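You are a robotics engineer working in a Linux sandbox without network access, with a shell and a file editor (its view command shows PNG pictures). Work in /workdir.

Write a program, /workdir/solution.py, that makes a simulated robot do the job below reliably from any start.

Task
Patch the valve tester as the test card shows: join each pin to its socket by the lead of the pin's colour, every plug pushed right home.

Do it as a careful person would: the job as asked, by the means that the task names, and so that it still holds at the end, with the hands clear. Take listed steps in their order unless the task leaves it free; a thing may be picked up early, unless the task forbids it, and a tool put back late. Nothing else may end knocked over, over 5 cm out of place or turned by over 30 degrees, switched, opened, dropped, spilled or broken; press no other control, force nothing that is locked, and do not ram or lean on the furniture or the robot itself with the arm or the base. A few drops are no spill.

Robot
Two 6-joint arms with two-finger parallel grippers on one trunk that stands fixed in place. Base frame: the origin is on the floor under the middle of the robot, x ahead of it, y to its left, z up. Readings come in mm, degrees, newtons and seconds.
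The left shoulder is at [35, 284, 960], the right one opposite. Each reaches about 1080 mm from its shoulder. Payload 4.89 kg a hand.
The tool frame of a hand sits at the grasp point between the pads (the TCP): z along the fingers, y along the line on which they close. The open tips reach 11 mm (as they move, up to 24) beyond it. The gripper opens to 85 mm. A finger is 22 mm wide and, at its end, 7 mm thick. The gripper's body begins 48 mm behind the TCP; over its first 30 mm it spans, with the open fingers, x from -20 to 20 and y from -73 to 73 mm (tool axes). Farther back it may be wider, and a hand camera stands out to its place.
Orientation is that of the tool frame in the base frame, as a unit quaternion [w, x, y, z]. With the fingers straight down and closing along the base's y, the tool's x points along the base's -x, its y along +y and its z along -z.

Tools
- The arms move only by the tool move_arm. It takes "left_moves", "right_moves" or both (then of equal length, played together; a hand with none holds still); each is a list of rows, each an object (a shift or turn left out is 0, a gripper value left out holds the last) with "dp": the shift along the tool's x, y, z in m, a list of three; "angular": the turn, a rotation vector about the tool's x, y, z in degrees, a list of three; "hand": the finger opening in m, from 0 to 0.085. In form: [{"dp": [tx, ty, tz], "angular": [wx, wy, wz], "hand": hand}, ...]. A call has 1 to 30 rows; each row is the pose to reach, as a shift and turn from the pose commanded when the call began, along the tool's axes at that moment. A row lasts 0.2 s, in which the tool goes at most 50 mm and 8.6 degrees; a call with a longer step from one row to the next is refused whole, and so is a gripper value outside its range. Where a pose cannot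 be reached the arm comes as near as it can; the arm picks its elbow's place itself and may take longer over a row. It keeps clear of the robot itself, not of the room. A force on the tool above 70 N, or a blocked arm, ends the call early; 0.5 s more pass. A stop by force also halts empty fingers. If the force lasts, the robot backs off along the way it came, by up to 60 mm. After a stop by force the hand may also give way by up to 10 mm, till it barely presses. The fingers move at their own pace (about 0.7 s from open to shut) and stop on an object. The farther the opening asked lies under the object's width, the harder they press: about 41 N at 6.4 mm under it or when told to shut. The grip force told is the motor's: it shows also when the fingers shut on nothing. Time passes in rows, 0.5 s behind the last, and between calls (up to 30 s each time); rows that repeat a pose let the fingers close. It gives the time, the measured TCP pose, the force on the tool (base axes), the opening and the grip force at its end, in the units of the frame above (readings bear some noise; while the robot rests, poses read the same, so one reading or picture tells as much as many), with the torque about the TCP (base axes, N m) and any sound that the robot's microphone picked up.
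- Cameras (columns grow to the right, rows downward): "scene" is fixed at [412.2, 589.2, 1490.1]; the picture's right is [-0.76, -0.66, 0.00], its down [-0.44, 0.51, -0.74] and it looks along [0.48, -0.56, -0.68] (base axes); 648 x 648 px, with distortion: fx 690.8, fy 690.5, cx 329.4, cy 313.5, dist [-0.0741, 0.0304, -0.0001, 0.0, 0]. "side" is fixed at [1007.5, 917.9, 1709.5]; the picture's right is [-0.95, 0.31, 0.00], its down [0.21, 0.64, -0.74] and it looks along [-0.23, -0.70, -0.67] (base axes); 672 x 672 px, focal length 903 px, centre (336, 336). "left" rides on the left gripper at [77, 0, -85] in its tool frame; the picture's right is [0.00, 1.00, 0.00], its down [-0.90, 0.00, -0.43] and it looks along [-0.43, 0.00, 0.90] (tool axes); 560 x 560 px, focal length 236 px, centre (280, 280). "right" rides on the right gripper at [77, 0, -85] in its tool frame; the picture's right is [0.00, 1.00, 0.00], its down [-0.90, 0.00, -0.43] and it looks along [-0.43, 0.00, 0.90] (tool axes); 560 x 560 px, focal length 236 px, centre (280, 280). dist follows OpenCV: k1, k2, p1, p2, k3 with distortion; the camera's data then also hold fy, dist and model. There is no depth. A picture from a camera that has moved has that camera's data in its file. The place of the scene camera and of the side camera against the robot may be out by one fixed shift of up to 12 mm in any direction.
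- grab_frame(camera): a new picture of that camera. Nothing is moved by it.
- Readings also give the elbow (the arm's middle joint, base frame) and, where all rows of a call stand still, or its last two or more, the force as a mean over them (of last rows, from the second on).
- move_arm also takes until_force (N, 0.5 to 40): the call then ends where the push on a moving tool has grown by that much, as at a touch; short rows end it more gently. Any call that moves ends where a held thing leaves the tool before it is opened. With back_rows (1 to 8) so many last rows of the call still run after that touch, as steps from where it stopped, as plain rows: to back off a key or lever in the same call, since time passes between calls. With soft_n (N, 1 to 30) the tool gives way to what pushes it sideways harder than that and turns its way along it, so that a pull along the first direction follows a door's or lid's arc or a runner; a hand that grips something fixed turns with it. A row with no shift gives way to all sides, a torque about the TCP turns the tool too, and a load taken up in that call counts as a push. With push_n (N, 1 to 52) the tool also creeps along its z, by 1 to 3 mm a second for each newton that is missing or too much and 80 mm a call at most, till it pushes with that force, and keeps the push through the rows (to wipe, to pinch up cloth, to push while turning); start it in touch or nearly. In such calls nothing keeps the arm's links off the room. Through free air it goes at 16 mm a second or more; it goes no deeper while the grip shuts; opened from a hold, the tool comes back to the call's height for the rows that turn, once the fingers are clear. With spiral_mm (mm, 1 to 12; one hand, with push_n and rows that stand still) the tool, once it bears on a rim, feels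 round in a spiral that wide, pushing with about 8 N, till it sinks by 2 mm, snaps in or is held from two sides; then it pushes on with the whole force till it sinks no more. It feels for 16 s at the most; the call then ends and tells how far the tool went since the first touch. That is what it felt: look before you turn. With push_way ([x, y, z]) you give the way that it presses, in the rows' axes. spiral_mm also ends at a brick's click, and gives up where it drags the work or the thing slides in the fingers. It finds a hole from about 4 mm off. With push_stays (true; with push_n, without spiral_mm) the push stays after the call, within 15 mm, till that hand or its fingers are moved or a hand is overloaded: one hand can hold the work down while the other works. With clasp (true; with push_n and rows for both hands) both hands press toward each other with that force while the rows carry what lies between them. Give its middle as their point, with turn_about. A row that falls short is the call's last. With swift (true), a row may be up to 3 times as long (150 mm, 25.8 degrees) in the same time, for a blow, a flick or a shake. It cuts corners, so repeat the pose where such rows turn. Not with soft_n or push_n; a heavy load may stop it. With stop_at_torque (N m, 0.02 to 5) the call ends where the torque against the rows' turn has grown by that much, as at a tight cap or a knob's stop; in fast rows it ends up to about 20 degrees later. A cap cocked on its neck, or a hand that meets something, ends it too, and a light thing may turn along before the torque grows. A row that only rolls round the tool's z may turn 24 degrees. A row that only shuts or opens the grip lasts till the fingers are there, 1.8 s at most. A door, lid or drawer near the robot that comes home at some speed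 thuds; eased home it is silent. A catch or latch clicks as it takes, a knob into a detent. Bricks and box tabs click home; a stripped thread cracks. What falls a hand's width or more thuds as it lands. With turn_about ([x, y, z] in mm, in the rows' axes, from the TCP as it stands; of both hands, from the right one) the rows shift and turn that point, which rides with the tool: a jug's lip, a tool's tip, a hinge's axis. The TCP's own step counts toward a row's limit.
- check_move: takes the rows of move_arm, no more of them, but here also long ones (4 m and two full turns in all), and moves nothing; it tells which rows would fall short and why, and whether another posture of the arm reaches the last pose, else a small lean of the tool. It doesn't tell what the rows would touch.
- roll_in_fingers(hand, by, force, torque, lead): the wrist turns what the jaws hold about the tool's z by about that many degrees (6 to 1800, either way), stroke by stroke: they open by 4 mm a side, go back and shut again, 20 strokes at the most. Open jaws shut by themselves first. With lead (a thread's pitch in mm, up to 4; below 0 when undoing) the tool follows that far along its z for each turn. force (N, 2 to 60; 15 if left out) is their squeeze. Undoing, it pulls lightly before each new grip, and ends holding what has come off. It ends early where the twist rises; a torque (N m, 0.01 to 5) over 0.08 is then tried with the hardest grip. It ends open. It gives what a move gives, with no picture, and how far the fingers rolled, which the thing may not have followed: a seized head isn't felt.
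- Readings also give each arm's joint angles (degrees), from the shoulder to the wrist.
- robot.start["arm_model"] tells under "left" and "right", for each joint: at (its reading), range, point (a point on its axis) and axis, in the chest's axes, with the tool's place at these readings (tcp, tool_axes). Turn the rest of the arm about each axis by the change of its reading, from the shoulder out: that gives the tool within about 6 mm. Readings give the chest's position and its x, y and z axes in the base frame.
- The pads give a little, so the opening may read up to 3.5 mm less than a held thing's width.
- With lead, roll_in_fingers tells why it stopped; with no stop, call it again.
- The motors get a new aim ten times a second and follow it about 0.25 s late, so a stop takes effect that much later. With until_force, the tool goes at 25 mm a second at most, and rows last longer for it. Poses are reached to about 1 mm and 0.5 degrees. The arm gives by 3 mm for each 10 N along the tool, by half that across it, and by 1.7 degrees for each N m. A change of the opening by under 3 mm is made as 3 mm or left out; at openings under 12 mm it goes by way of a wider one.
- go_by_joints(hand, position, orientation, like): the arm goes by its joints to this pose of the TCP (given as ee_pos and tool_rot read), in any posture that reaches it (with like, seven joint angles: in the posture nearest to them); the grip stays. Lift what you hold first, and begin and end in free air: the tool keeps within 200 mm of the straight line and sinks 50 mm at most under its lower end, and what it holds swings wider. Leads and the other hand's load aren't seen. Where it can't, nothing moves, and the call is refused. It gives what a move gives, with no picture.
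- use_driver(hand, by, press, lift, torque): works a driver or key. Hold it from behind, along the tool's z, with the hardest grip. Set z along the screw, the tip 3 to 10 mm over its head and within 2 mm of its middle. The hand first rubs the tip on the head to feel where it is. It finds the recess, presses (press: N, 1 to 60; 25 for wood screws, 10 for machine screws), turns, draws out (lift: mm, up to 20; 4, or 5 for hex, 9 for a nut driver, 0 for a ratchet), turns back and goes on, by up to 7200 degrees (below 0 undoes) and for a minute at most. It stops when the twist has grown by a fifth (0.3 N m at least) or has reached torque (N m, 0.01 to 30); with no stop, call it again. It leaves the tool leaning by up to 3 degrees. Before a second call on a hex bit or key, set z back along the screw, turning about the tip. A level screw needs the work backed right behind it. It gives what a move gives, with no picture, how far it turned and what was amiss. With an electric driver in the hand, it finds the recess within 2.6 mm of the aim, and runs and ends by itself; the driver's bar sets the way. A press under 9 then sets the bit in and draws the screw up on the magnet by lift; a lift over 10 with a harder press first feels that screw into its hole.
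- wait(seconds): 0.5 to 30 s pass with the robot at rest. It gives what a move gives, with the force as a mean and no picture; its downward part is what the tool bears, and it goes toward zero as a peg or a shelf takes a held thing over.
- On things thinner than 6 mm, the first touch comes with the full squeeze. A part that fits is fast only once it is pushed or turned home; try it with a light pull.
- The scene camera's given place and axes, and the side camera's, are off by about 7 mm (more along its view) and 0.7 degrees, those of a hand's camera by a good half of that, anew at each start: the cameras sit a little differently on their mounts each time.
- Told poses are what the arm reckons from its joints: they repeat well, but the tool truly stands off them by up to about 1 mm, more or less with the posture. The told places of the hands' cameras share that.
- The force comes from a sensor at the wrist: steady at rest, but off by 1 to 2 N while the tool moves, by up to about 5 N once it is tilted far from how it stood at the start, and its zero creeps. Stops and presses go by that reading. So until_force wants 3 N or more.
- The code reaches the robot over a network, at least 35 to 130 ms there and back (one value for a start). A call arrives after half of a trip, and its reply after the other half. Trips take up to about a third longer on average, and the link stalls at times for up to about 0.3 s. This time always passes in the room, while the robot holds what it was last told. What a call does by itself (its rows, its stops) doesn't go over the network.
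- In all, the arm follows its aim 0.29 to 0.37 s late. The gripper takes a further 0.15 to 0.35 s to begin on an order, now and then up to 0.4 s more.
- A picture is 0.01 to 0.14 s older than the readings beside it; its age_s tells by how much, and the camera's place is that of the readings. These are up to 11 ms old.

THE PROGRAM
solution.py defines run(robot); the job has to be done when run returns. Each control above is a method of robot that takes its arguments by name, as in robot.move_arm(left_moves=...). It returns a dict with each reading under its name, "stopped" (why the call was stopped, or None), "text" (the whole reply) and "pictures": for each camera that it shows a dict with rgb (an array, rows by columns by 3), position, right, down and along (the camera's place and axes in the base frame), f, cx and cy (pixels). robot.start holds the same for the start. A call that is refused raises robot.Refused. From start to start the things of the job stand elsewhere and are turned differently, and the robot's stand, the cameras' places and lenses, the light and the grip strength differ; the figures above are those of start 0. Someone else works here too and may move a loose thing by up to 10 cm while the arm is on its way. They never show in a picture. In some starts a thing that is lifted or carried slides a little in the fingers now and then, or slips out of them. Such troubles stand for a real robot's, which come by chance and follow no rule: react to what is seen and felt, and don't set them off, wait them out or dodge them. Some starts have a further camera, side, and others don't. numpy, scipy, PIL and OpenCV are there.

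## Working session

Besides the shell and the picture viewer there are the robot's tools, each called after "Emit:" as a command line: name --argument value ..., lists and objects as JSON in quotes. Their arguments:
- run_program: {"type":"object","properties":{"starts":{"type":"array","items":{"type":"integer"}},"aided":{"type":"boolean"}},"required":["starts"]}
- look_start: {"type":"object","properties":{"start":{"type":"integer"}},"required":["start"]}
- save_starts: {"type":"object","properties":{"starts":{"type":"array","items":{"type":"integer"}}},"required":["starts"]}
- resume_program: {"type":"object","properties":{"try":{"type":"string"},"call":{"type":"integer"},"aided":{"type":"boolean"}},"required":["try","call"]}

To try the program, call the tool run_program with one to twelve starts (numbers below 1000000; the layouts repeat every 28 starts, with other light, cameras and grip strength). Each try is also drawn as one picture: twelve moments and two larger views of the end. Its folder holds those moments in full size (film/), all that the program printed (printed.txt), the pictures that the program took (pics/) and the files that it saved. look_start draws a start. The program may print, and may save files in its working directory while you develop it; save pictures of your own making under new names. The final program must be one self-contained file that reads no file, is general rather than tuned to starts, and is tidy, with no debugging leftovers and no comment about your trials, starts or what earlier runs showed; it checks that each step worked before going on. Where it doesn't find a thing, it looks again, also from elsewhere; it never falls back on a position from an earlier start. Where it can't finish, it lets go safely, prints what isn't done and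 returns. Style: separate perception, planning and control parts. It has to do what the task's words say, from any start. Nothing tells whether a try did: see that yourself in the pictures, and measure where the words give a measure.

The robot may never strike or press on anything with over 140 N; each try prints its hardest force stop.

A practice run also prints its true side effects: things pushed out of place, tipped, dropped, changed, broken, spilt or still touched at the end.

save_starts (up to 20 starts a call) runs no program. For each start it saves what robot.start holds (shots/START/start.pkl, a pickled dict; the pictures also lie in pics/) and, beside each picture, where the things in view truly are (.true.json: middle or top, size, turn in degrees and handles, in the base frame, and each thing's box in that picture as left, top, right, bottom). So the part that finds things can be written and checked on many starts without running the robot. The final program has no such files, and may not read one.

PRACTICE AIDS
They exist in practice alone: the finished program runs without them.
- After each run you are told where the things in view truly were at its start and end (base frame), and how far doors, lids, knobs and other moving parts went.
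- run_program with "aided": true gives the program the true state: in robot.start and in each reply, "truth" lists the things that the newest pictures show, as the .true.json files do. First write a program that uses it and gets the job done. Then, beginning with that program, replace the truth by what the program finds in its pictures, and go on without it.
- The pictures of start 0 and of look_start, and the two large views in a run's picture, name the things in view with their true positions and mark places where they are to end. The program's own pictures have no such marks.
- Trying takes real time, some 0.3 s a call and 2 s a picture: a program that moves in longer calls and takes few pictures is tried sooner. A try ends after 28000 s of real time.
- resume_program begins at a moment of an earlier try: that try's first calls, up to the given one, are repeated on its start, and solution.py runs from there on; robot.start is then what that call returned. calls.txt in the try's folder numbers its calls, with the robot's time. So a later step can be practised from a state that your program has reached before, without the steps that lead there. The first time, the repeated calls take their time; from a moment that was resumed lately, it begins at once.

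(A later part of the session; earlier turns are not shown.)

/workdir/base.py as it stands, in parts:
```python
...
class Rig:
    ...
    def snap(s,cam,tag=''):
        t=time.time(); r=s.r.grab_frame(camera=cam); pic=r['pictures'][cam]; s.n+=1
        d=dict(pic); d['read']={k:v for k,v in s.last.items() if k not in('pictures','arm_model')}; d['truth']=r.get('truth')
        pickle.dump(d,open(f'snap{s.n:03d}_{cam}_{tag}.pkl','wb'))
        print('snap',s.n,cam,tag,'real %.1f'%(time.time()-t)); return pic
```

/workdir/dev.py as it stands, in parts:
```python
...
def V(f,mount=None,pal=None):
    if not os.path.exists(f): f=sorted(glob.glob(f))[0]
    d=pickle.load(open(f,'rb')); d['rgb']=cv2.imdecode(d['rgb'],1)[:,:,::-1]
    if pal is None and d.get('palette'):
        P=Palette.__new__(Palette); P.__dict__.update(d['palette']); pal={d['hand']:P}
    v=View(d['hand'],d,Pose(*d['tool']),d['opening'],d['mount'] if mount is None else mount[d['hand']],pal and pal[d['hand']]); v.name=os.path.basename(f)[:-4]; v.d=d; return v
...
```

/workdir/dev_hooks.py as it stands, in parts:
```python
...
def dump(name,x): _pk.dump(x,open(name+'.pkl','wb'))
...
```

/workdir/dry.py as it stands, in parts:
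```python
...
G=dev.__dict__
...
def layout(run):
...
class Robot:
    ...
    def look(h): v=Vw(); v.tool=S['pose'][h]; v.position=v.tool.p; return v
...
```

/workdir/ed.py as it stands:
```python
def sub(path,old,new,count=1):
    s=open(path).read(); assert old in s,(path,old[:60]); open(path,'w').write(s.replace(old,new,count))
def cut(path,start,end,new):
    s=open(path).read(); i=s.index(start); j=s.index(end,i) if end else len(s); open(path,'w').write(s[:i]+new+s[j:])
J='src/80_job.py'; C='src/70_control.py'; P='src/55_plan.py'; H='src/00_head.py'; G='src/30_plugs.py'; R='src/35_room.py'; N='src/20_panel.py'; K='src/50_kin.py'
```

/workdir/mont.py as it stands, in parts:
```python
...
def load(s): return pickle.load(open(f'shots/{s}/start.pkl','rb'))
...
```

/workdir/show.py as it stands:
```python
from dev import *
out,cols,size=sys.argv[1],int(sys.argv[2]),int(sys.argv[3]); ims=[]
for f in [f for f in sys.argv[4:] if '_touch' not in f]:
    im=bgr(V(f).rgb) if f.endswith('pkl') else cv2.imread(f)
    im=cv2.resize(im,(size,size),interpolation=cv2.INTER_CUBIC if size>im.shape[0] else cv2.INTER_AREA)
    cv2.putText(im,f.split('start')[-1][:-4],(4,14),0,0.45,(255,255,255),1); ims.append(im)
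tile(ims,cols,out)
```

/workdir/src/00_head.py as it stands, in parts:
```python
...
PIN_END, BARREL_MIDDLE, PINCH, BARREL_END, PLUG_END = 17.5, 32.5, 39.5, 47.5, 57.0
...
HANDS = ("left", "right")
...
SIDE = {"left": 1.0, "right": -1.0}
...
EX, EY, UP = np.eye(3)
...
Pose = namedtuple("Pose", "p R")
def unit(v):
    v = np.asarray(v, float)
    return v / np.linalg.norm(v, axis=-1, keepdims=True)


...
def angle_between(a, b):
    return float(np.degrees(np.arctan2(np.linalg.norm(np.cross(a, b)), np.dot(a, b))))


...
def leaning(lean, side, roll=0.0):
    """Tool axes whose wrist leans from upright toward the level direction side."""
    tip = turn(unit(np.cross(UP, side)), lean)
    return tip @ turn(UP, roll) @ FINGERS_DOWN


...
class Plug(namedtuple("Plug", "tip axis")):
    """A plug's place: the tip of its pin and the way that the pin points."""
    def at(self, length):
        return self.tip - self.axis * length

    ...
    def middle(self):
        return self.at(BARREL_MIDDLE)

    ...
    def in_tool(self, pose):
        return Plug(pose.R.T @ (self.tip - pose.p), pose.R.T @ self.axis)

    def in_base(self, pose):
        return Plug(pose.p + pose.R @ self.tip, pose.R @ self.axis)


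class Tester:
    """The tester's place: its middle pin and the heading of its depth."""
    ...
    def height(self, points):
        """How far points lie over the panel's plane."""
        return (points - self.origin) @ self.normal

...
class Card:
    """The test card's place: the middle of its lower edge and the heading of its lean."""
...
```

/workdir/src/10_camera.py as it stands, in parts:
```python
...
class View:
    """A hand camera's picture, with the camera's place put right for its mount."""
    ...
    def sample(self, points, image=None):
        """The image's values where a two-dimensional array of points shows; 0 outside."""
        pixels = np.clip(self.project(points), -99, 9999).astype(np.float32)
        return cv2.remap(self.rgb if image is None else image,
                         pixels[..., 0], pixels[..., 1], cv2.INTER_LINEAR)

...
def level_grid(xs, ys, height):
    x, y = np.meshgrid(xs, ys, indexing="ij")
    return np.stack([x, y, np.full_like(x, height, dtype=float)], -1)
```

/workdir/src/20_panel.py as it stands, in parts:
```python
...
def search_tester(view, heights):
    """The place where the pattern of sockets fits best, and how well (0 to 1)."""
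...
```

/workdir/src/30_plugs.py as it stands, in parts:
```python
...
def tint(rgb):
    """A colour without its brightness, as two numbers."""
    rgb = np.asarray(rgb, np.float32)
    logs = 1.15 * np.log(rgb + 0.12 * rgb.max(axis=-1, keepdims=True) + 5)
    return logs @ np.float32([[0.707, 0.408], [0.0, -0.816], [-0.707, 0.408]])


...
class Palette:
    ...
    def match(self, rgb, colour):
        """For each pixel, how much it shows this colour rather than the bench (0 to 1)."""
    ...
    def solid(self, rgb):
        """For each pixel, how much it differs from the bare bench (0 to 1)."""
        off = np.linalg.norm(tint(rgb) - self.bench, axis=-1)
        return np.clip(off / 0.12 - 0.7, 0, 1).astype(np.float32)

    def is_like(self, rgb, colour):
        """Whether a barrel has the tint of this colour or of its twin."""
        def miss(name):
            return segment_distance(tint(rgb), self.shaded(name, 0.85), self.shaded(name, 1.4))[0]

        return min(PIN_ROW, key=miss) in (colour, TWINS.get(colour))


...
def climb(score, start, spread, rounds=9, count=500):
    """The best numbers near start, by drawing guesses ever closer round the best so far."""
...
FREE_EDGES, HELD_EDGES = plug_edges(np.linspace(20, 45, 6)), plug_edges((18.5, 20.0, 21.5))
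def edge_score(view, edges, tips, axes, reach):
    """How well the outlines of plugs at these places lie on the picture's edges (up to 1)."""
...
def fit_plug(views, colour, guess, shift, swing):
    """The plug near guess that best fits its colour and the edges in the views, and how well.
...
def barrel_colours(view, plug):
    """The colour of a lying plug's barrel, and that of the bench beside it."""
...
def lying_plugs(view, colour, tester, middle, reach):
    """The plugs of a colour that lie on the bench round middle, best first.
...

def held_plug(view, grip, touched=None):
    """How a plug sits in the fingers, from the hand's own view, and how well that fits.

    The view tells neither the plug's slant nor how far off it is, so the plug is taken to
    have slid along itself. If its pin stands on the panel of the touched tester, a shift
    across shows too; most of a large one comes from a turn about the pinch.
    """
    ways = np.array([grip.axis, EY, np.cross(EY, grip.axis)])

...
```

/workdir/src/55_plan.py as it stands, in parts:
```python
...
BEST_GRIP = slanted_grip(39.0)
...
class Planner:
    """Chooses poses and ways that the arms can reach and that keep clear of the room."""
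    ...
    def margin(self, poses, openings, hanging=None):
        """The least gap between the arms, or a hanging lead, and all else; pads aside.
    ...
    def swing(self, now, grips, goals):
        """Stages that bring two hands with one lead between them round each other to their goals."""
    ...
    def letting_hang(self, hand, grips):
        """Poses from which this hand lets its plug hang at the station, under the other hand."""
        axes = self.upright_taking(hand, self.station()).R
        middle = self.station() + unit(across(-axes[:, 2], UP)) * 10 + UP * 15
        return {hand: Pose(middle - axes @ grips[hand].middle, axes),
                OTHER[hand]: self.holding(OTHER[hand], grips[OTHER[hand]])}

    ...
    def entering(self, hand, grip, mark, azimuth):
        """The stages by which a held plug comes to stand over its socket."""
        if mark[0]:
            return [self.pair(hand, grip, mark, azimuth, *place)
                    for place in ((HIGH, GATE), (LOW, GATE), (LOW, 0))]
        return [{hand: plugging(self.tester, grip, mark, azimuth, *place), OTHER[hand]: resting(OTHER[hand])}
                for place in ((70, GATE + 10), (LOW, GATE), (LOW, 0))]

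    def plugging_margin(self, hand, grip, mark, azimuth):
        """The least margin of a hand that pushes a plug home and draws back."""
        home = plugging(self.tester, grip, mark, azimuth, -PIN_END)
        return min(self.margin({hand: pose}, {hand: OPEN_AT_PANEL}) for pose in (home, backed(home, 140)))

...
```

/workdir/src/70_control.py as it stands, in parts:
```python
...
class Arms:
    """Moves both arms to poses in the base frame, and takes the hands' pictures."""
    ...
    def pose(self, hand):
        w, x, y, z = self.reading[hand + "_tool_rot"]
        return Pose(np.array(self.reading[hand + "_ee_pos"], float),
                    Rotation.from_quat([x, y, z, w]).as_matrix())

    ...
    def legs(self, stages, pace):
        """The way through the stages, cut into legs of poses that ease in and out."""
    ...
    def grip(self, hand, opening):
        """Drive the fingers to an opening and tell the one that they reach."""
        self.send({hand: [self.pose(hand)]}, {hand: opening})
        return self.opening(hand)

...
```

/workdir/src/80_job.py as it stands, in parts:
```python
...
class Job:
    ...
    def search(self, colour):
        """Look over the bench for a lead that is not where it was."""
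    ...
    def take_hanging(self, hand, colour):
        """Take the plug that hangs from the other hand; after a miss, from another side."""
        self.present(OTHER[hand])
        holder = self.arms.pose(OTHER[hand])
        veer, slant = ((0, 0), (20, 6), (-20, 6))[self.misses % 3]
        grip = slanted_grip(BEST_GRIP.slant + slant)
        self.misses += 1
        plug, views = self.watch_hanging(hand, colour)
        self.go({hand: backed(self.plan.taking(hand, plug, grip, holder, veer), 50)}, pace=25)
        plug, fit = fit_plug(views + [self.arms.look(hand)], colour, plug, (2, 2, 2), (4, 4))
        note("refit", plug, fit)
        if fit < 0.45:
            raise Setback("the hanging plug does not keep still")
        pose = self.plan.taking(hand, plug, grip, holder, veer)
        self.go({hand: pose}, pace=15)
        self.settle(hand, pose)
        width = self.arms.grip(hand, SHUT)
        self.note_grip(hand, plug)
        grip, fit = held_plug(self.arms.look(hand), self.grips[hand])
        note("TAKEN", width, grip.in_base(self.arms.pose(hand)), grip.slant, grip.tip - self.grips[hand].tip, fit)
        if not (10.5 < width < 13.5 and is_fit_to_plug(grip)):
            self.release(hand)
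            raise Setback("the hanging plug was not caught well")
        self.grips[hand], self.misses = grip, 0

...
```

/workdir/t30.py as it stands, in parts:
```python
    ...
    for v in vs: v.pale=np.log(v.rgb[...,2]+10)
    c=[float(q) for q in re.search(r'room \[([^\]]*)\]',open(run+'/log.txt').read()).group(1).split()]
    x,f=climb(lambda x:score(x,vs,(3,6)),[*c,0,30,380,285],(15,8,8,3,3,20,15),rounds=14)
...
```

View /workdir/v/a.png

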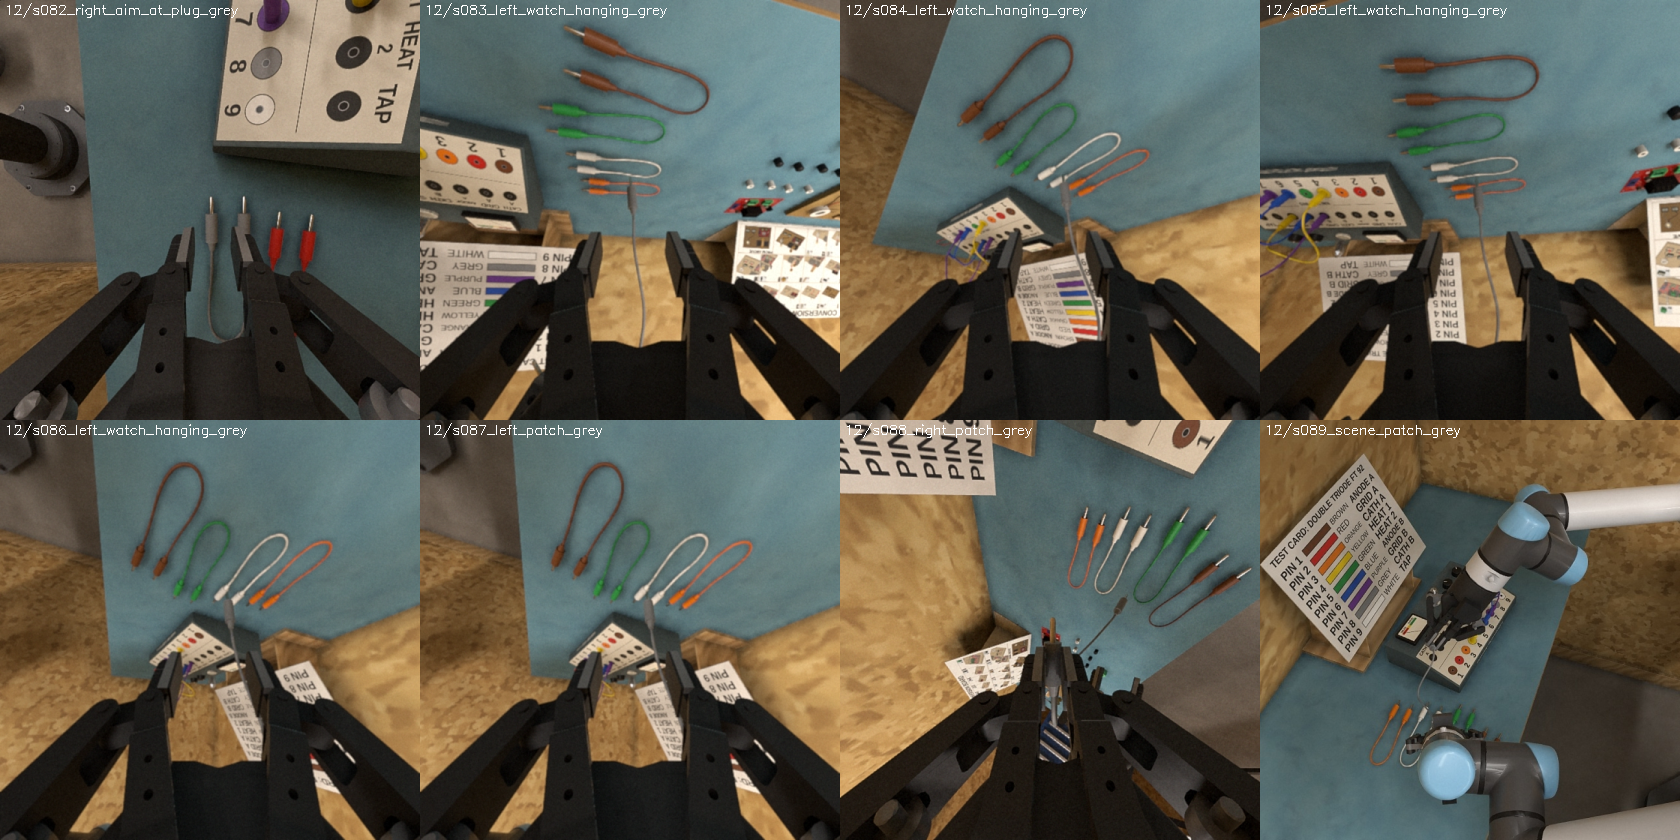

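```bash
cd /workdir && cat > t34.py <<'E'
from dev import *
import collections
def P_(s):
    m=re.search(r'Plug\(mid \[([^\]]*)\] ax \[([^\]]*)\]\)',s); mid,ax=(np.array([float(x) for x in g.split()]) for g in m.groups()); ax=unit(ax); return Plug(mid+ax*BARREL_MIDDLE,ax)
def tplug(t):
    c,yaw,tilt=t; return np.array(c,float),yaw,tilt
fits=collections.defaultdict(list); rows=[]
for run in sys.argv[1:]:
    L=open(run+'/log.txt').read().split('\n'); snap=None; col=None; last={}
    for l in L:
        if l.startswith('====='): col=l.split()[1]
        m=re.search(r'snap (s\d+_(left|right)_\S+)',l)
        if m: snap=m.group(1); hand=m.group(2)
        if l.startswith('hanging Plug'): fits[col].append(float(re.search(r'\) (\S+) exp',l).group(1)))
        if l.startswith('refit'): fits[col+' re'].append(float(l.split()[-1]))
        if l.startswith(('TAKEN','touch')):
            d=pickle.load(open(f'{run}/{snap}.pkl','rb')); tool=Pose(*d['tool'])
            if not d['truth']: continue
            if l.startswith('TAKEN'): p=P_(l)
            else:
                o,y,g,mark=pickle.load(open(f'{run}/{snap[:4]}_touch.pkl','rb')); p=Plug(*g).in_base(tool)
            t=min(d['truth'],key=lambda t:np.linalg.norm(np.array(t[0])-p.at(28.5)))
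            e=tool.R.T@(np.array(t[0])-p.at(28.5)); g=p.in_tool(tool)
            if l.startswith('touch'):
                nxt=L[L.index(l):L.index(l)+70]; dabs=[]
                for q in nxt[1:]:
                    if q.startswith(('PUSH','SETBACK')): break
                    if q.startswith('DAB'): dabs.append(q)
                if len(dabs)>1 or abs(t[2]-20)>3: print(run[5:],snap,'along %.1f cross %.1f side %.1f'%(e@g.axis,e@np.cross(EY,g.axis),e[1]),'tilt',t[2],'slant %.0f'%g.slant,len(dabs),dabs[-1][:60] if dabs else '')
            rows.append((l[0]=='t',e@g.axis,e@np.cross(EY,g.axis),e[1],t[2]-angle_between(p.axis,-UP)))
rows=np.array(rows)
for k in (0,1): print('TAKEN touch'.split()[k],'mean',rows[rows[:,0]==k,1:].mean(0),'sd',rows[rows[:,0]==k,1:].std(0),'max',np.abs(rows[rows[:,0]==k,1:]).max(0))
for c in sorted(fits): print(c,np.round(np.percentile(fits[c],[0,10,50])*100),end=' | ')
E
python t34.py runs/015_start*; echo; for s in 4 12; do awk '/===== yellow/,/SETBACK/' runs/015_start$s/log.txt | grep -E "^(hover|touch|DAB|TAKEN|refit|grip)|snap.*feel" | cut -c1-130| tail -19; done
```

```text
015_start12 s064_left_feel_panel_yellow along -1.5 cross 2.6 side -0.8 tilt 21 slant 25 11 DAB [-5.4  0. ] [3.28, 3.56] [-7. -0.]
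015_start19 s085_right_feel_panel_brown along 0.1 cross -3.0 side 1.4 tilt 20 slant 46 10 DAB [5.4 0. ] [5.79] [ 5.3 -0.5]
015_start2 s125_left_feel_panel_orange along 0.9 cross 1.3 side -0.2 tilt 20 slant 31 5 DAB [-3.6  0. ] [5.29] [-5.6  0.2]
015_start4 s095_left_feel_panel_yellow along -1.1 cross 2.1 side -1.3 tilt 20 slant 28 11 DAB [-5.4  0. ] [2.28, 2.25] [-6.4  0.1]
015_start4 s172_left_feel_panel_orange along -0.2 cross -3.3 side -1.2 tilt 20 slant 47 4 DAB [3.6 0. ] [5.30] [ 4.2 -0.5]
015_start5 s113_right_feel_panel_red along 0.5 cross 1.2 side -0.4 tilt 18 slant 36 3 DAB [-1.8  0. ] [2.34, 6.44] [-2.8  0. ]
015_start6 s144_left_feel_panel_green along 0.1 cross -0.4 side -0.0 tilt 16 slant 39 1 DAB [0. 0.] [1.62, 5.67] [-1.8  0.2]
015_start8 s141_right_feel_panel_green along -1.5 cross 3.3 side -0.5 tilt 20 slant 29 11 DAB [-5.4  0. ] [5.38] [-6.4  0. ]
TAKEN mean [ 0.2 -0.4  0.1 -0.3] sd [0.7 0.7 0.6 0.4] max [1.6 2.  1.2 1.7]
touch mean [ 0.2  0.2  0.1 -0.7] sd [0.8 1.1 0.7 2.4] max [ 2.4  3.3  1.7 12.1]
blue [72. 76. 80.] | blue re [72. 75. 80.] | brown [67. 73. 76.] | brown re [69. 69. 72.] | green [72. 73. 78.] | green re [72. 73. 78.] | grey [42. 43. 46.] | grey re [43. 54. 58.] | orange [72. 76. 78.] | orange re [73. 73. 75.] | purple [67. 72. 77.] | purple re [70. 73. 78.] | red [71. 77. 80.] | red re [71. 75. 77.] | white [59. 68. 70.] | white re [62. 64. 72.] | yellow [65. 71. 76.] | yellow re [63. 68. 76.] | 
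hover [0.5 0.3 0.3] 5 [24.5  0.3 41.5] 38.84 0.78
   [272] snap s092_right_feel_panel_yellow
touch 0.16 [0.3 0.1 0.4] 4 [24.8  0.5 41.5] 38.84 0.73
DAB [0. 0.] [6.02] [0.5 0.3]
   [283] snap s094_left_feel_panel_yellow
hover [-0.5  0.  -0.3] 14 [24.7  1.1 42.7] 38.99 0.69
   [286] snap s095_left_feel_panel_yellow
touch -0.49 [-0.2 -0.1 -0.1] 12 [18.1  0.8 48.6] 28.08 0.75
DAB [0. 0.] [1.21, 1.27] [-0.3 -0.4]
DAB [1.8 0. ] [1.10, 1.15] [ 2.  -0.1]
DAB [-1.8  0. ] [1.31, 1.28] [-1.8 -0.1]
DAB [3.6 0. ] [1.11, 1.04] [4.2 0.4]
DAB [-3.6  0. ] [1.43, 1.28] [-4.4 -0.3]
DAB [0.9 1.4] [1.16, 1.11] [1.4 1.2]
DAB [-0.9 -1.4] [1.23, 1.25] [-0.8 -1.4]
DAB [ 0.9 -1.4] [1.21, 1.40] [ 0.4 -1.3]
DAB [-0.9  1.4] [1.79, 1.85] [-1.   1.7]
DAB [5.4 0. ] [1.57, 1.54] [5.3 0.1]
DAB [-5.4  0. ] [2.28, 2.25] [-6.4  0.1]
hover [-0.4  0.1  0.1] 5 [24.8  0.6 41.9] 39.28 0.73
   [204] snap s061_right_feel_panel_yellow
touch -0.30 [-0.5  0.   0.1] 4 [25.   0.4 42. ] 39.28 0.72
DAB [0. 0.] [5.95] [-0.3 -0.2]
   [215] snap s063_left_feel_panel_yellow
hover [ 0.2  0.3 -0.1] 13 [25.   0.  42.5] 38.95 0.63
   [218] snap s064_left_feel_panel_yellow
touch -1.77 [0.1 0.  0.1] 11 [17.   0.  50.1] 25.33 0.71
DAB [0. 0.] [2.05, 1.98] [-0.3 -0.3]
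DAB [1.8 0. ] [2.19, 2.13] [ 2.1 -0. ]
DAB [-1.8  0. ] [2.17, 2.13] [-1.4  0.3]
DAB [3.6 0. ] [2.08, 2.08] [ 4.1 -0.1]
DAB [-3.6  0. ] [2.29, 2.35] [-3.7 -0.2]
DAB [0.9 1.4] [2.11, 2.15] [1.  1.5]
DAB [-0.9 -1.4] [2.17, 2.20] [-1.6 -1.2]
DAB [ 0.9 -1.4] [2.32, 2.24] [ 1.5 -1.6]
DAB [-0.9  1.4] [2.16, 2.22] [-0.7  1.6]
DAB [5.4 0. ] [2.15, 2.12] [ 5.3 -0.6]
DAB [-5.4  0. ] [3.28, 3.56] [-7. -0.]
```

```bash
cd /workdir && python - <<'E'
from ed import *
cut(G,"def held_plug(",None,'''def held_plug(views, grip, touched=None, trust=0.02):
    """How a plug sits in the fingers, from the hand's own views, and how well that fits.

    They tell neither the plug's slant nor how far off it is, so the plug is taken to have
    slid along itself. If its pin stands on the panel of the touched tester in the last view,
    a shift across shows too; most of a large one comes from a turn about the pinch.
    """
    ways, tool = np.array([grip.axis, EY, np.cross(EY, grip.axis)]), views[-1].tool

    def places(x):
        pivot = (x[:, 2] - np.clip(x[:, 2], -1.5, 1.5)) / (PINCH - PIN_END)
        angles = np.radians(grip.slant) + pivot
        axes = np.column_stack([np.sin(angles), 0 * angles, np.cos(angles)])
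        tips = grip.at(PIN_END) + x @ ways + axes * PIN_END
        if touched:
            over = touched.height(tool.p + tips @ tool.R.T) / (axes @ tool.R.T @ touched.normal)
            tips = tips - axes * over[:, None]
        return tips, axes

    def fit(x, reach):
        tips, axes = places(x)
        return np.mean([edge_score(view, HELD_EDGES, view.tool.p + tips @ view.tool.R.T,
                                   axes @ view.tool.R.T, reach) for view in views], axis=0)

    def score(x, reach):
        return fit(x, reach) - trust * np.sum(np.log1p((x / (2.0, 0.7, 1.0)) ** 2), axis=1)

    spread = np.array([0.01, 0.6, 3.5] if touched else [5.0, 0.6, 0.01])
    rough, _ = climb(lambda x: score(x, 1.0), np.zeros(3), spread, rounds=4)
    best, _ = climb(lambda x: score(x, 0.5), rough, spread / 4, rounds=5)
    tips, axes = places(best[None])
    return Plug(tips[0], axes[0]), float(fit(best[None], 0.5)[0])


''')
E
cat > t35.py <<'E'
from dev import *
cases=[]
for run in sys.argv[1:]:
    L=open(run+'/log.txt').read().split('\n'); snaps=[]
    for i,l in enumerate(L):
        m=re.search(r'snap (s\d+_(left|right)_\S+)',l)
        if m: snaps.append(m.group(1))
        if l.startswith('touch'):
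            hv,tv=V(f'{run}/{snaps[-2]}.pkl'),V(f'{run}/{snaps[-1]}.pkl'); o,y,g,mark=pickle.load(open(f'{run}/{snaps[-1][:4]}_touch.pkl','rb'))
            g0=Plug(*hv.d['grips'][hv.hand]); g=Plug(*g); T=Tester(o,y); hole=None
            for q in L[i+1:i+70]:
                if q.startswith(('PUSH','SETBACK')): break
                if q.startswith('DAB'): hole=[float(x) for x in re.findall(r'\[([^\]]*)\]',q)[2].split()]
            if q.startswith('SETBACK'): continue
            # true tip (cross) in tool axes = estimate minus where the estimate stood when the pin was in the hole
            cr=np.cross(EY,g.axis); true=g.tip-cr*hole[0]-EY*hole[1]
            cases.append((run[5:]+snaps[-1][:5],hv,tv,g0,T,true,cr,g))
print(len(cases))
def ev(name,f):
    e=np.array([[(f(c).tip-c[5])@w for w in (c[6],EY)] for c in cases]); print(name,'mean',e.mean(0).round(2),'sd x100',(e.std(0)*100).round(),'n>1.6',(np.abs(e)>1.6).sum(0),'max',np.abs(e).max(0))
ev('run  ',lambda c:c[7]); ev('taken',lambda c:c[3])
for tr in (0.02,0.04,0.08):
    ev('joint %.2f'%tr,lambda c:held_plug([c[1],c[2]],c[3],c[4],tr)[0])
ev('single .06',lambda c:held_plug([c[2]],c[3],c[4],.06)[0])
E
python t35.py runs/015_start*
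```

```text
125
run   mean [-0.3 -0. ] sd x100 [128.  25.] n>1.6 [11  0] max [6.4 0.7]
taken mean [ 0.  -0.1] sd x100 [92. 30.] n>1.6 [9 0] max [3.5 0.8]
joint 0.02 mean [-0.2 -0. ] sd x100 [71. 24.] n>1.6 [3 0] max [4.1 0.8]
joint 0.04 mean [-0.2 -0.1] sd x100 [60. 23.] n>1.6 [3 0] max [2.4 0.7]
joint 0.08 mean [-0.1 -0.1] sd x100 [74. 23.] n>1.6 [6 0] max [3.  0.7]
single .06 mean [-0.1 -0.1] sd x100 [71. 24.] n>1.6 [8 0] max [2.2 0.7]
```

```bash
cd /workdir && python - <<'E'
from ed import *
sub(G,"def held_plug(views, grip, touched=None, trust=0.02):","def held_plug(views, grip, touched=None):")
sub(G,"return fit(x, reach) - trust * np.sum(","return fit(x, reach) - (0.04 if touched else 0.02) * np.sum(")
sub(J,"held_plug(self.arms.look(hand), self.grips[hand])","held_plug([self.arms.look(hand)], self.grips[hand])")
E
awk '/===== purple/,/===== yellow/' runs/015_start4/log.txt | sed -e 's/real=[0-9]* //; s/: the force on the tool changed.*//' | grep -E "^(pick|SETBACK|grip)|snap.*(aim|search)" | cut -c1-130 | head -22; awk '/===== grey/,/===== brown/' runs/015_start19/log.txt | sed -e 's/real=[0-9]* //; s/: the force on the tool changed.*//' | grep -B7 -A12 -m1 "held thing" | cut -c1-220; python show.py v/a.png 4 420 $(ls runs/015_start4/*{aim_at_plug,search}_purple* | sort | head -4) $(ls runs/015_start19/*patch_grey* | tail -3) $(ls runs/015_start19/*aim*grey* | head -1)
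```

```text
pick purple Plug(mid [936.5 234.2 746.1] ax [ 0.05 -1.   -0.  ]) [[-20.   -1.1   0. ], 93.13] 0.02
   [105] snap s034_left_aim_at_plug_purple
SETBACK purple the lead is not where it was
   [111] snap s038_left_search_purple
pick purple Plug(mid [936.8 234.6 746.1] ax [ 0.07 -1.    0.  ]) [[-20.   -1.3   0. ], 93.79] 0.00
   [113] snap s039_left_aim_at_plug_purple
SETBACK purple the lead is not where it was
   [119] snap s043_left_search_purple
pick purple Plug(mid [936.9 234.2 746.1] ax [ 0.06 -1.    0.  ]) [[-20.   -1.2   0. ], 93.47] 0.00
   [121] snap s044_left_aim_at_plug_purple
SETBACK purple the lead is not where it was
   [127] snap s048_left_search_purple
pick purple Plug(mid [936.7 234.2 746.1] ax [ 0.07 -1.    0.  ]) [[-20.   -1.4  -0. ], 94.04] 0.00
   [129] snap s049_left_aim_at_plug_purple
SETBACK purple the lead is not where it was
   [135] snap s053_left_search_purple
pick purple Plug(mid [936.6 234.6 746.1] ax [ 0.07 -1.   -0.  ]) [[-20.   -1.3  -0. ], 93.75] 0.00
   [137] snap s054_left_aim_at_plug_purple
SETBACK purple the lead is not where it was
   [143] snap s058_left_search_purple
pick purple Plug(mid [936.9 234.5 746.1] ax [ 0.08 -1.   -0.  ]) [[-19.9  -1.6   0. ], 94.69] 0.00
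   [145] snap s059_left_aim_at_plug_purple
   [191] snap s058_left_take_hanging_grey
refit Plug(mid [807.2 248.4 832.9] ax [-0.34  0.22 -0.91]) 0.55
   [192] take_hanging t=427.0 n=6  L [804.5 244.5 849.6] e=0.4/0.3 F=[1.6 0.4 0.8] o=45.1  
   [193] take_hanging t=428.7 n=1  L [804.4 244.4 849.6] e=0.1/0.1 F=[1.5 0.6 0.8] o=11.5  
grip left Plug(mid [ 4.8  0.  16.7] ax [ 0.71 -0.    0.7 ])
   [194] snap s059_left_take_hanging_grey
TAKEN 11.50 Plug(mid [807.3 247.3 832.8] ax [-0.34  0.22 -0.91]) 45.22 [-0.1 -0.7 -0.1] 0.71
   [195] swing t=432.7 n=24  L [810.8 346.5 986.6] e=62.2/28.7 F=[ 1.   0.8 -0.1] o=11.5 R [800.4 164.8 910.3] e=80.6/19.4 F=[ 1.7 -1.  -0.5] o=0.0 STOP stopped in row 17 (right hand): the held thing left the tool; the c
SETBACK grey a move ended early (stopped in row 17 (right hand): the held thing left the tool; the commanded pose is now the measured one)
   [196] snap s060_left_patch_grey
   [197] snap s061_right_patch_grey
   [198] snap s062_scene_patch_grey.jpg
   truth []
   [200] rest t=438.6 n=17  R [ 538.8 -369.9 1018.7] e=1.8/0.4 F=[ 1.2 -0.6 -1.3] o=0.0  
   [201] present t=440.7 n=3 {'until_force': 7.0} L [ 810.6  346.5 1021.1] e=0.3/0.0 F=[ 0.7  0.1 -0.6] o=11.5  
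   [202] present t=442.6 n=6  L [ 814.2  313.9 1039.5] e=0.4/0.3 F=[1.4 0.  0.4] o=11.5  
   [203] watch_hanging t=446.9 n=18  R [720.7 252.5 938.6] e=0.5/0.3 F=[ 1.2 -0.8 -1.5] o=44.9  
   [205] snap s063_right_watch_hanging_grey
   [206] watch_hanging t=454.5 n=11  R [744.4 196.  939.4] e=0.7/0.1 F=[ 1.6 -0.3 -0.5] o=44.9  
   [207] snap s064_right_watch_hanging_grey
```

View /workdir/v/a.png

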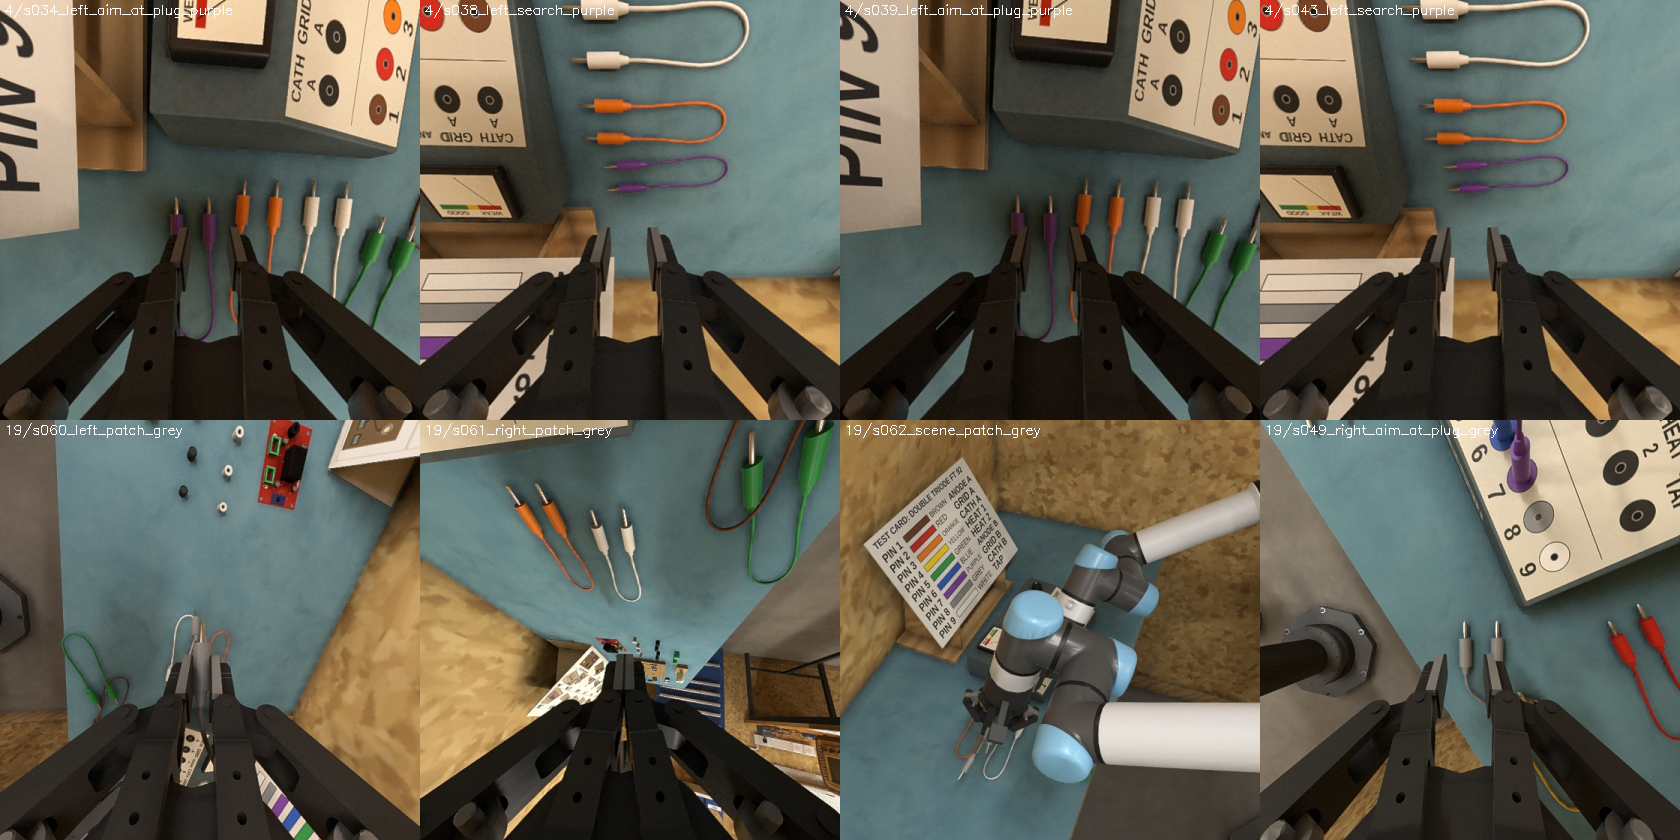

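```bash
cd /workdir && cat > t36.py <<'E'
from dry import *
run='runs/015_start19'; st=pickle.load(open('shots/19/start.pkl','rb'))
P=Planner(st); P.tester,P.card,P.front,P.wall,leads=layout(run)
v=V(run+'/s059_*'); grips={h:Plug(*g) for h,g in v.d['grips'].items()}; now={'left':v.tool,'right':Pose(*v.d['other'])}
print({h:(g.tip,round(g.slant)) for h,g in grips.items()})
A=Arms(Robot(st)); A.pose=lambda h:now[h]
for leg in A.legs(P.swing(now,grips,P.letting_hang('right',grips)),30):
    for l,r in zip(leg['left'],leg['right']):
        a,b=grips['left'].in_base(l),grips['right'].in_base(r); d=b.at(57)-a.at(57)
        print(l.p,r.p,'ends %.0f'%np.linalg.norm(d),'turn %.0f %.0f'%(angle_between(-a.axis,unit(d)),angle_between(-b.axis,-unit(d))))
v=V('runs/015_start4/s034_*'); T=layout('runs/015_start4')[0]; g=Plug(np.array([938.1,201.7,746.1]),unit([.05,-1,0]))
print(lying_plugs(v,'purple',T,g.middle,150),fit_plug([v],'purple',g,(2,2,.01),(5,.01)))
offsets = np.arange(-50, 51, 2.0); grid = level_grid(g.middle[0] + offsets, g.middle[1] + offsets, 746.)
print('bare',cv2.blur(v.sample(grid, 1 - v.solid()), (25, 25))[25,25],'match',v.sample(g.middle[None,None],v.match('purple')),barrel_colours(v,g),v.palette.is_like(barrel_colours(v,g)[0],'purple'),tint(barrel_colours(v,g)[0])*100,v.palette.tints['purple']*100,v.palette.neutral*100)
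E
python t36.py; grep -c . /dev/null; grep -E "^pick grey|^grip right" runs/015_start19/log.txt | sed -n '1,12p' | grep -A1 grey | cut -c1-150
```

```text
{'right': (array([27.3, -0. , 31. ]), 70), 'left': (array([27.8,  0. , 39.6]), 45)}
[804.6 250.6 853.6] [ 858.5  200.9 1032.4] ends 180 turn 14 116
[805.  262.9 861.5] [ 855.   192.2 1025.1] ends 169 turn 13 115
[805.5 281.4 873.3] [ 849.7  179.2 1014.1] ends 160 turn 15 110
[806.1 300.  885.2] [ 844.5  166.1 1003.2] ends 158 turn 20 103
[806.4 312.3 893.1] [840.9 157.4 995.9] ends 162 turn 25 97
[806.6 318.5 897. ] [839.2 153.1 992.2] ends 165 turn 27 94
[806.8 319.9 901. ] [837.4 153.5 988.6] ends 161 turn 28 92
[807.2 322.8 908.9] [833.9 154.2 981.3] ends 154 turn 30 89
[807.7 327.1 920.7] [828.6 155.4 970.3] ends 146 turn 33 82
[808.3 331.4 932.6] [823.3 156.5 959.4] ends 142 turn 38 74
[808.6 334.3 940.5] [819.8 157.3 952.1] ends 140 turn 42 68
[808.8 335.8 944.4] [818.1 157.6 948.4] ends 140 turn 44 65
[809.  336.8 948.4] [816.3 158.5 944.8] ends 140 turn 46 62
[809.4 338.7 956.3] [812.8 160.1 937.5] ends 140 turn 50 56
[809.9 341.7 968.1] [807.5 162.7 926.6] ends 144 turn 57 47
[810.5 344.7 980. ] [802.2 165.2 915.6] ends 151 turn 63 38
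[810.8 346.6 987.9] [798.7 166.8 908.3] ends 157 turn 67 33
[811.  347.6 991.8] [796.9 167.7 904.7] ends 161 turn 69 30
[811.2 344.8 995.8] [795.2 172.3 901. ] ends 159 turn 72 27
[ 811.6  339.1 1003.7] [791.6 181.6 893.7] ends 156 turn 79 19
[ 812.1  330.6 1015.5] [786.4 195.6 882.8] ends 158 turn 90 7
[ 812.7  322.1 1027.4] [781.1 209.5 871.8] ends 166 turn 100 4
[ 813.   316.5 1035.3] [777.6 218.8 864.5] ends 174 turn 106 10
[ 813.2  313.6 1039.3] [775.8 223.5 860.9] ends 179 turn 109 13
[] (Plug(tip=array([938.2, 201.5, 746.1]), axis=array([ 0., -1.,  0.])), 0.5140091711621879)
bare 0.2682047 match [[0.9]] (array([70.3, 31.8, 54.7], dtype=float32), array([42.7, 44. , 33.9], dtype=float32)) True [16.8 48.1] [ 1.5 53.5] [22.9 -1. ]
0
pick grey Plug(mid [ 704.3 -241.6  746.3] ax [0.51 0.86 0.  ]) [[ 17.2 -10.2   0. ], -120.69] 0.00
pick grey Plug(mid [ 703.  -239.6  746.3] ax [0.5  0.87 0.  ]) [[ 17.3 -10.    0. ], -120.04] 0.00
grip right Plug(mid [-3.3 -0.  20.1] ax [0.94 0.   0.34])
```

```bash
cd /workdir && cat > t37.py <<'E'
from dev import *
out={}
for s in range(28):
    st=pickle.load(open(f'shots/{s}/start.pkl','rb')); best=(None,0)
    class Rb: start=st
    A=Arms(Rb)
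    for h in HANDS:
        v=View(h,st['pictures'][h],A.pose(h),85,np.zeros(6),None); r=search_tester(v,(782.5,))
        if r[1]>best[1]: best=r
    out[s]=(best[0].origin,best[0].yaw); print(s,best[0].origin[:2],best[0].yaw,round(best[1],2),end=' | ')
pickle.dump(out,open('testers.pkl','wb'))
E
python t37.py
```

```text
0 [792. -18.] -6.0 0.67 | 1 [818. -16.] 0.0 0.88 | 2 [ 790. -128.] 10.0 0.71 | 3 [ 760. -132.] 2.0 0.81 | 4 [802. -12.] 0.0 0.75 | 5 [ 766. -240.] -2.0 0.68 | 6 [790. -78.] 0.0 0.9 | 7 [ 838. -106.] 2.0 0.63 | 8 [ 744. -114.] 4.0 0.91 | 9 [780. -80.] 2.0 0.89 | 10 [ 766. -178.] 0.0 0.86 | 11 [820. -68.] -2.0 0.82 | 12 [826. -16.] -6.0 0.79 | 13 [794. -36.] 10.0 0.89 | 14 [ 772. -118.] -2.0 0.86 | 15 [776. -78.] 0.0 0.86 | 16 [748. -24.] 4.0 0.84 | 17 [772. -62.] 0.0 0.82 | 18 [ 750. -136.] 8.0 0.86 | 19 [832. -74.] -8.0 0.6 | 20 [ 770. -134.] 6.0 0.94 | 21 [ 774. -170.] -6.0 0.63 | 22 [ 738. -114.] -2.0 0.86 | 23 [748.   4.] -6.0 0.82 | 24 [806. -40.] 2.0 0.87 | 25 [820. -12.] -2.0 0.69 | 26 [744. -34.] 6.0 0.83 | 27 [ 840. -180.] 8.0 0.56 | 
```

```bash
cd /workdir && cat > t38.py <<'E'
from dry import *
Ts=pickle.load(open('testers.pkl','rb')); Ts[5]=(np.array([775.7,-177.9,782.5]),-2.)
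st=pickle.load(open('shots/0/start.pkl','rb')); P=Planner(st); P.wall=-592
def setup(s):
    P.tester=T=Tester(*Ts[s]); P.card=Card(T.origin+[200,0,59],0); P.front=650 if T.origin[0]>805 else 600; P.wall=min(-592,T.origin[1]-500)
if __name__=='__main__':
  for name,rp in (('540,370,1020',(540,370,1020)),('440,380,1060',(440,380,1060)),('520,360,1180',(520,360,1180)),('400,360,1150',(400,360,1150))):
    G['resting']=lambda h:Pose(np.array([rp[0],SIDE[h]*rp[1],rp[2]],float),leaning(10,-EX))
    P.tester=P.card=None; P.wall=-592; o=[]; m0=P.margin({'right':G['resting']('right')},{'right':85.})
    for s in (27,7,2,10,21,5,19,3,18,20,13,11):
        setup(s); ok=[az for az in (-15,0,8,15,25,35,55,75) if min(P.plugging_margin('left',BEST_GRIP,(0,8),az),*(P.margin(g,dict.fromkeys(HANDS,12.)) for g in P.entering('left',BEST_GRIP,(0,8),az)))>7]
        o.append((s,ok[0] if ok else None))
    print(name,round(m0),o)
E
python t38.py; grep -h "^leads" runs/01[35]_start*/log.txt | grep -o "{(.*" | sort | uniq -c
```

```text
540,370,1020 50 [(27, None), (7, 0), (2, 25), (10, 15), (21, 0), (5, 8), (19, -15), (3, 0), (18, 8), (20, 8), (13, -15), (11, -15)]
440,380,1060 52 [(27, None), (7, 0), (2, 8), (10, 8), (21, 0), (5, 0), (19, -15), (3, 0), (18, 8), (20, 0), (13, -15), (11, -15)]
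520,360,1180 59 [(27, None), (7, 0), (2, 8), (10, 0), (21, -15), (5, 0), (19, -15), (3, -15), (18, 0), (20, 0), (13, -15), (11, -15)]
400,360,1150 68 [(27, None), (7, 0), (2, 8), (10, 0), (21, -15), (5, 0), (19, -15), (3, -15), (18, 0), (20, 0), (13, -15), (11, -15)]
      2 {('green', 'brown'), ('yellow', 'grey')}
      1 {('green', 'brown')}
      1 {('red', 'blue'), ('blue', 'red')}
```

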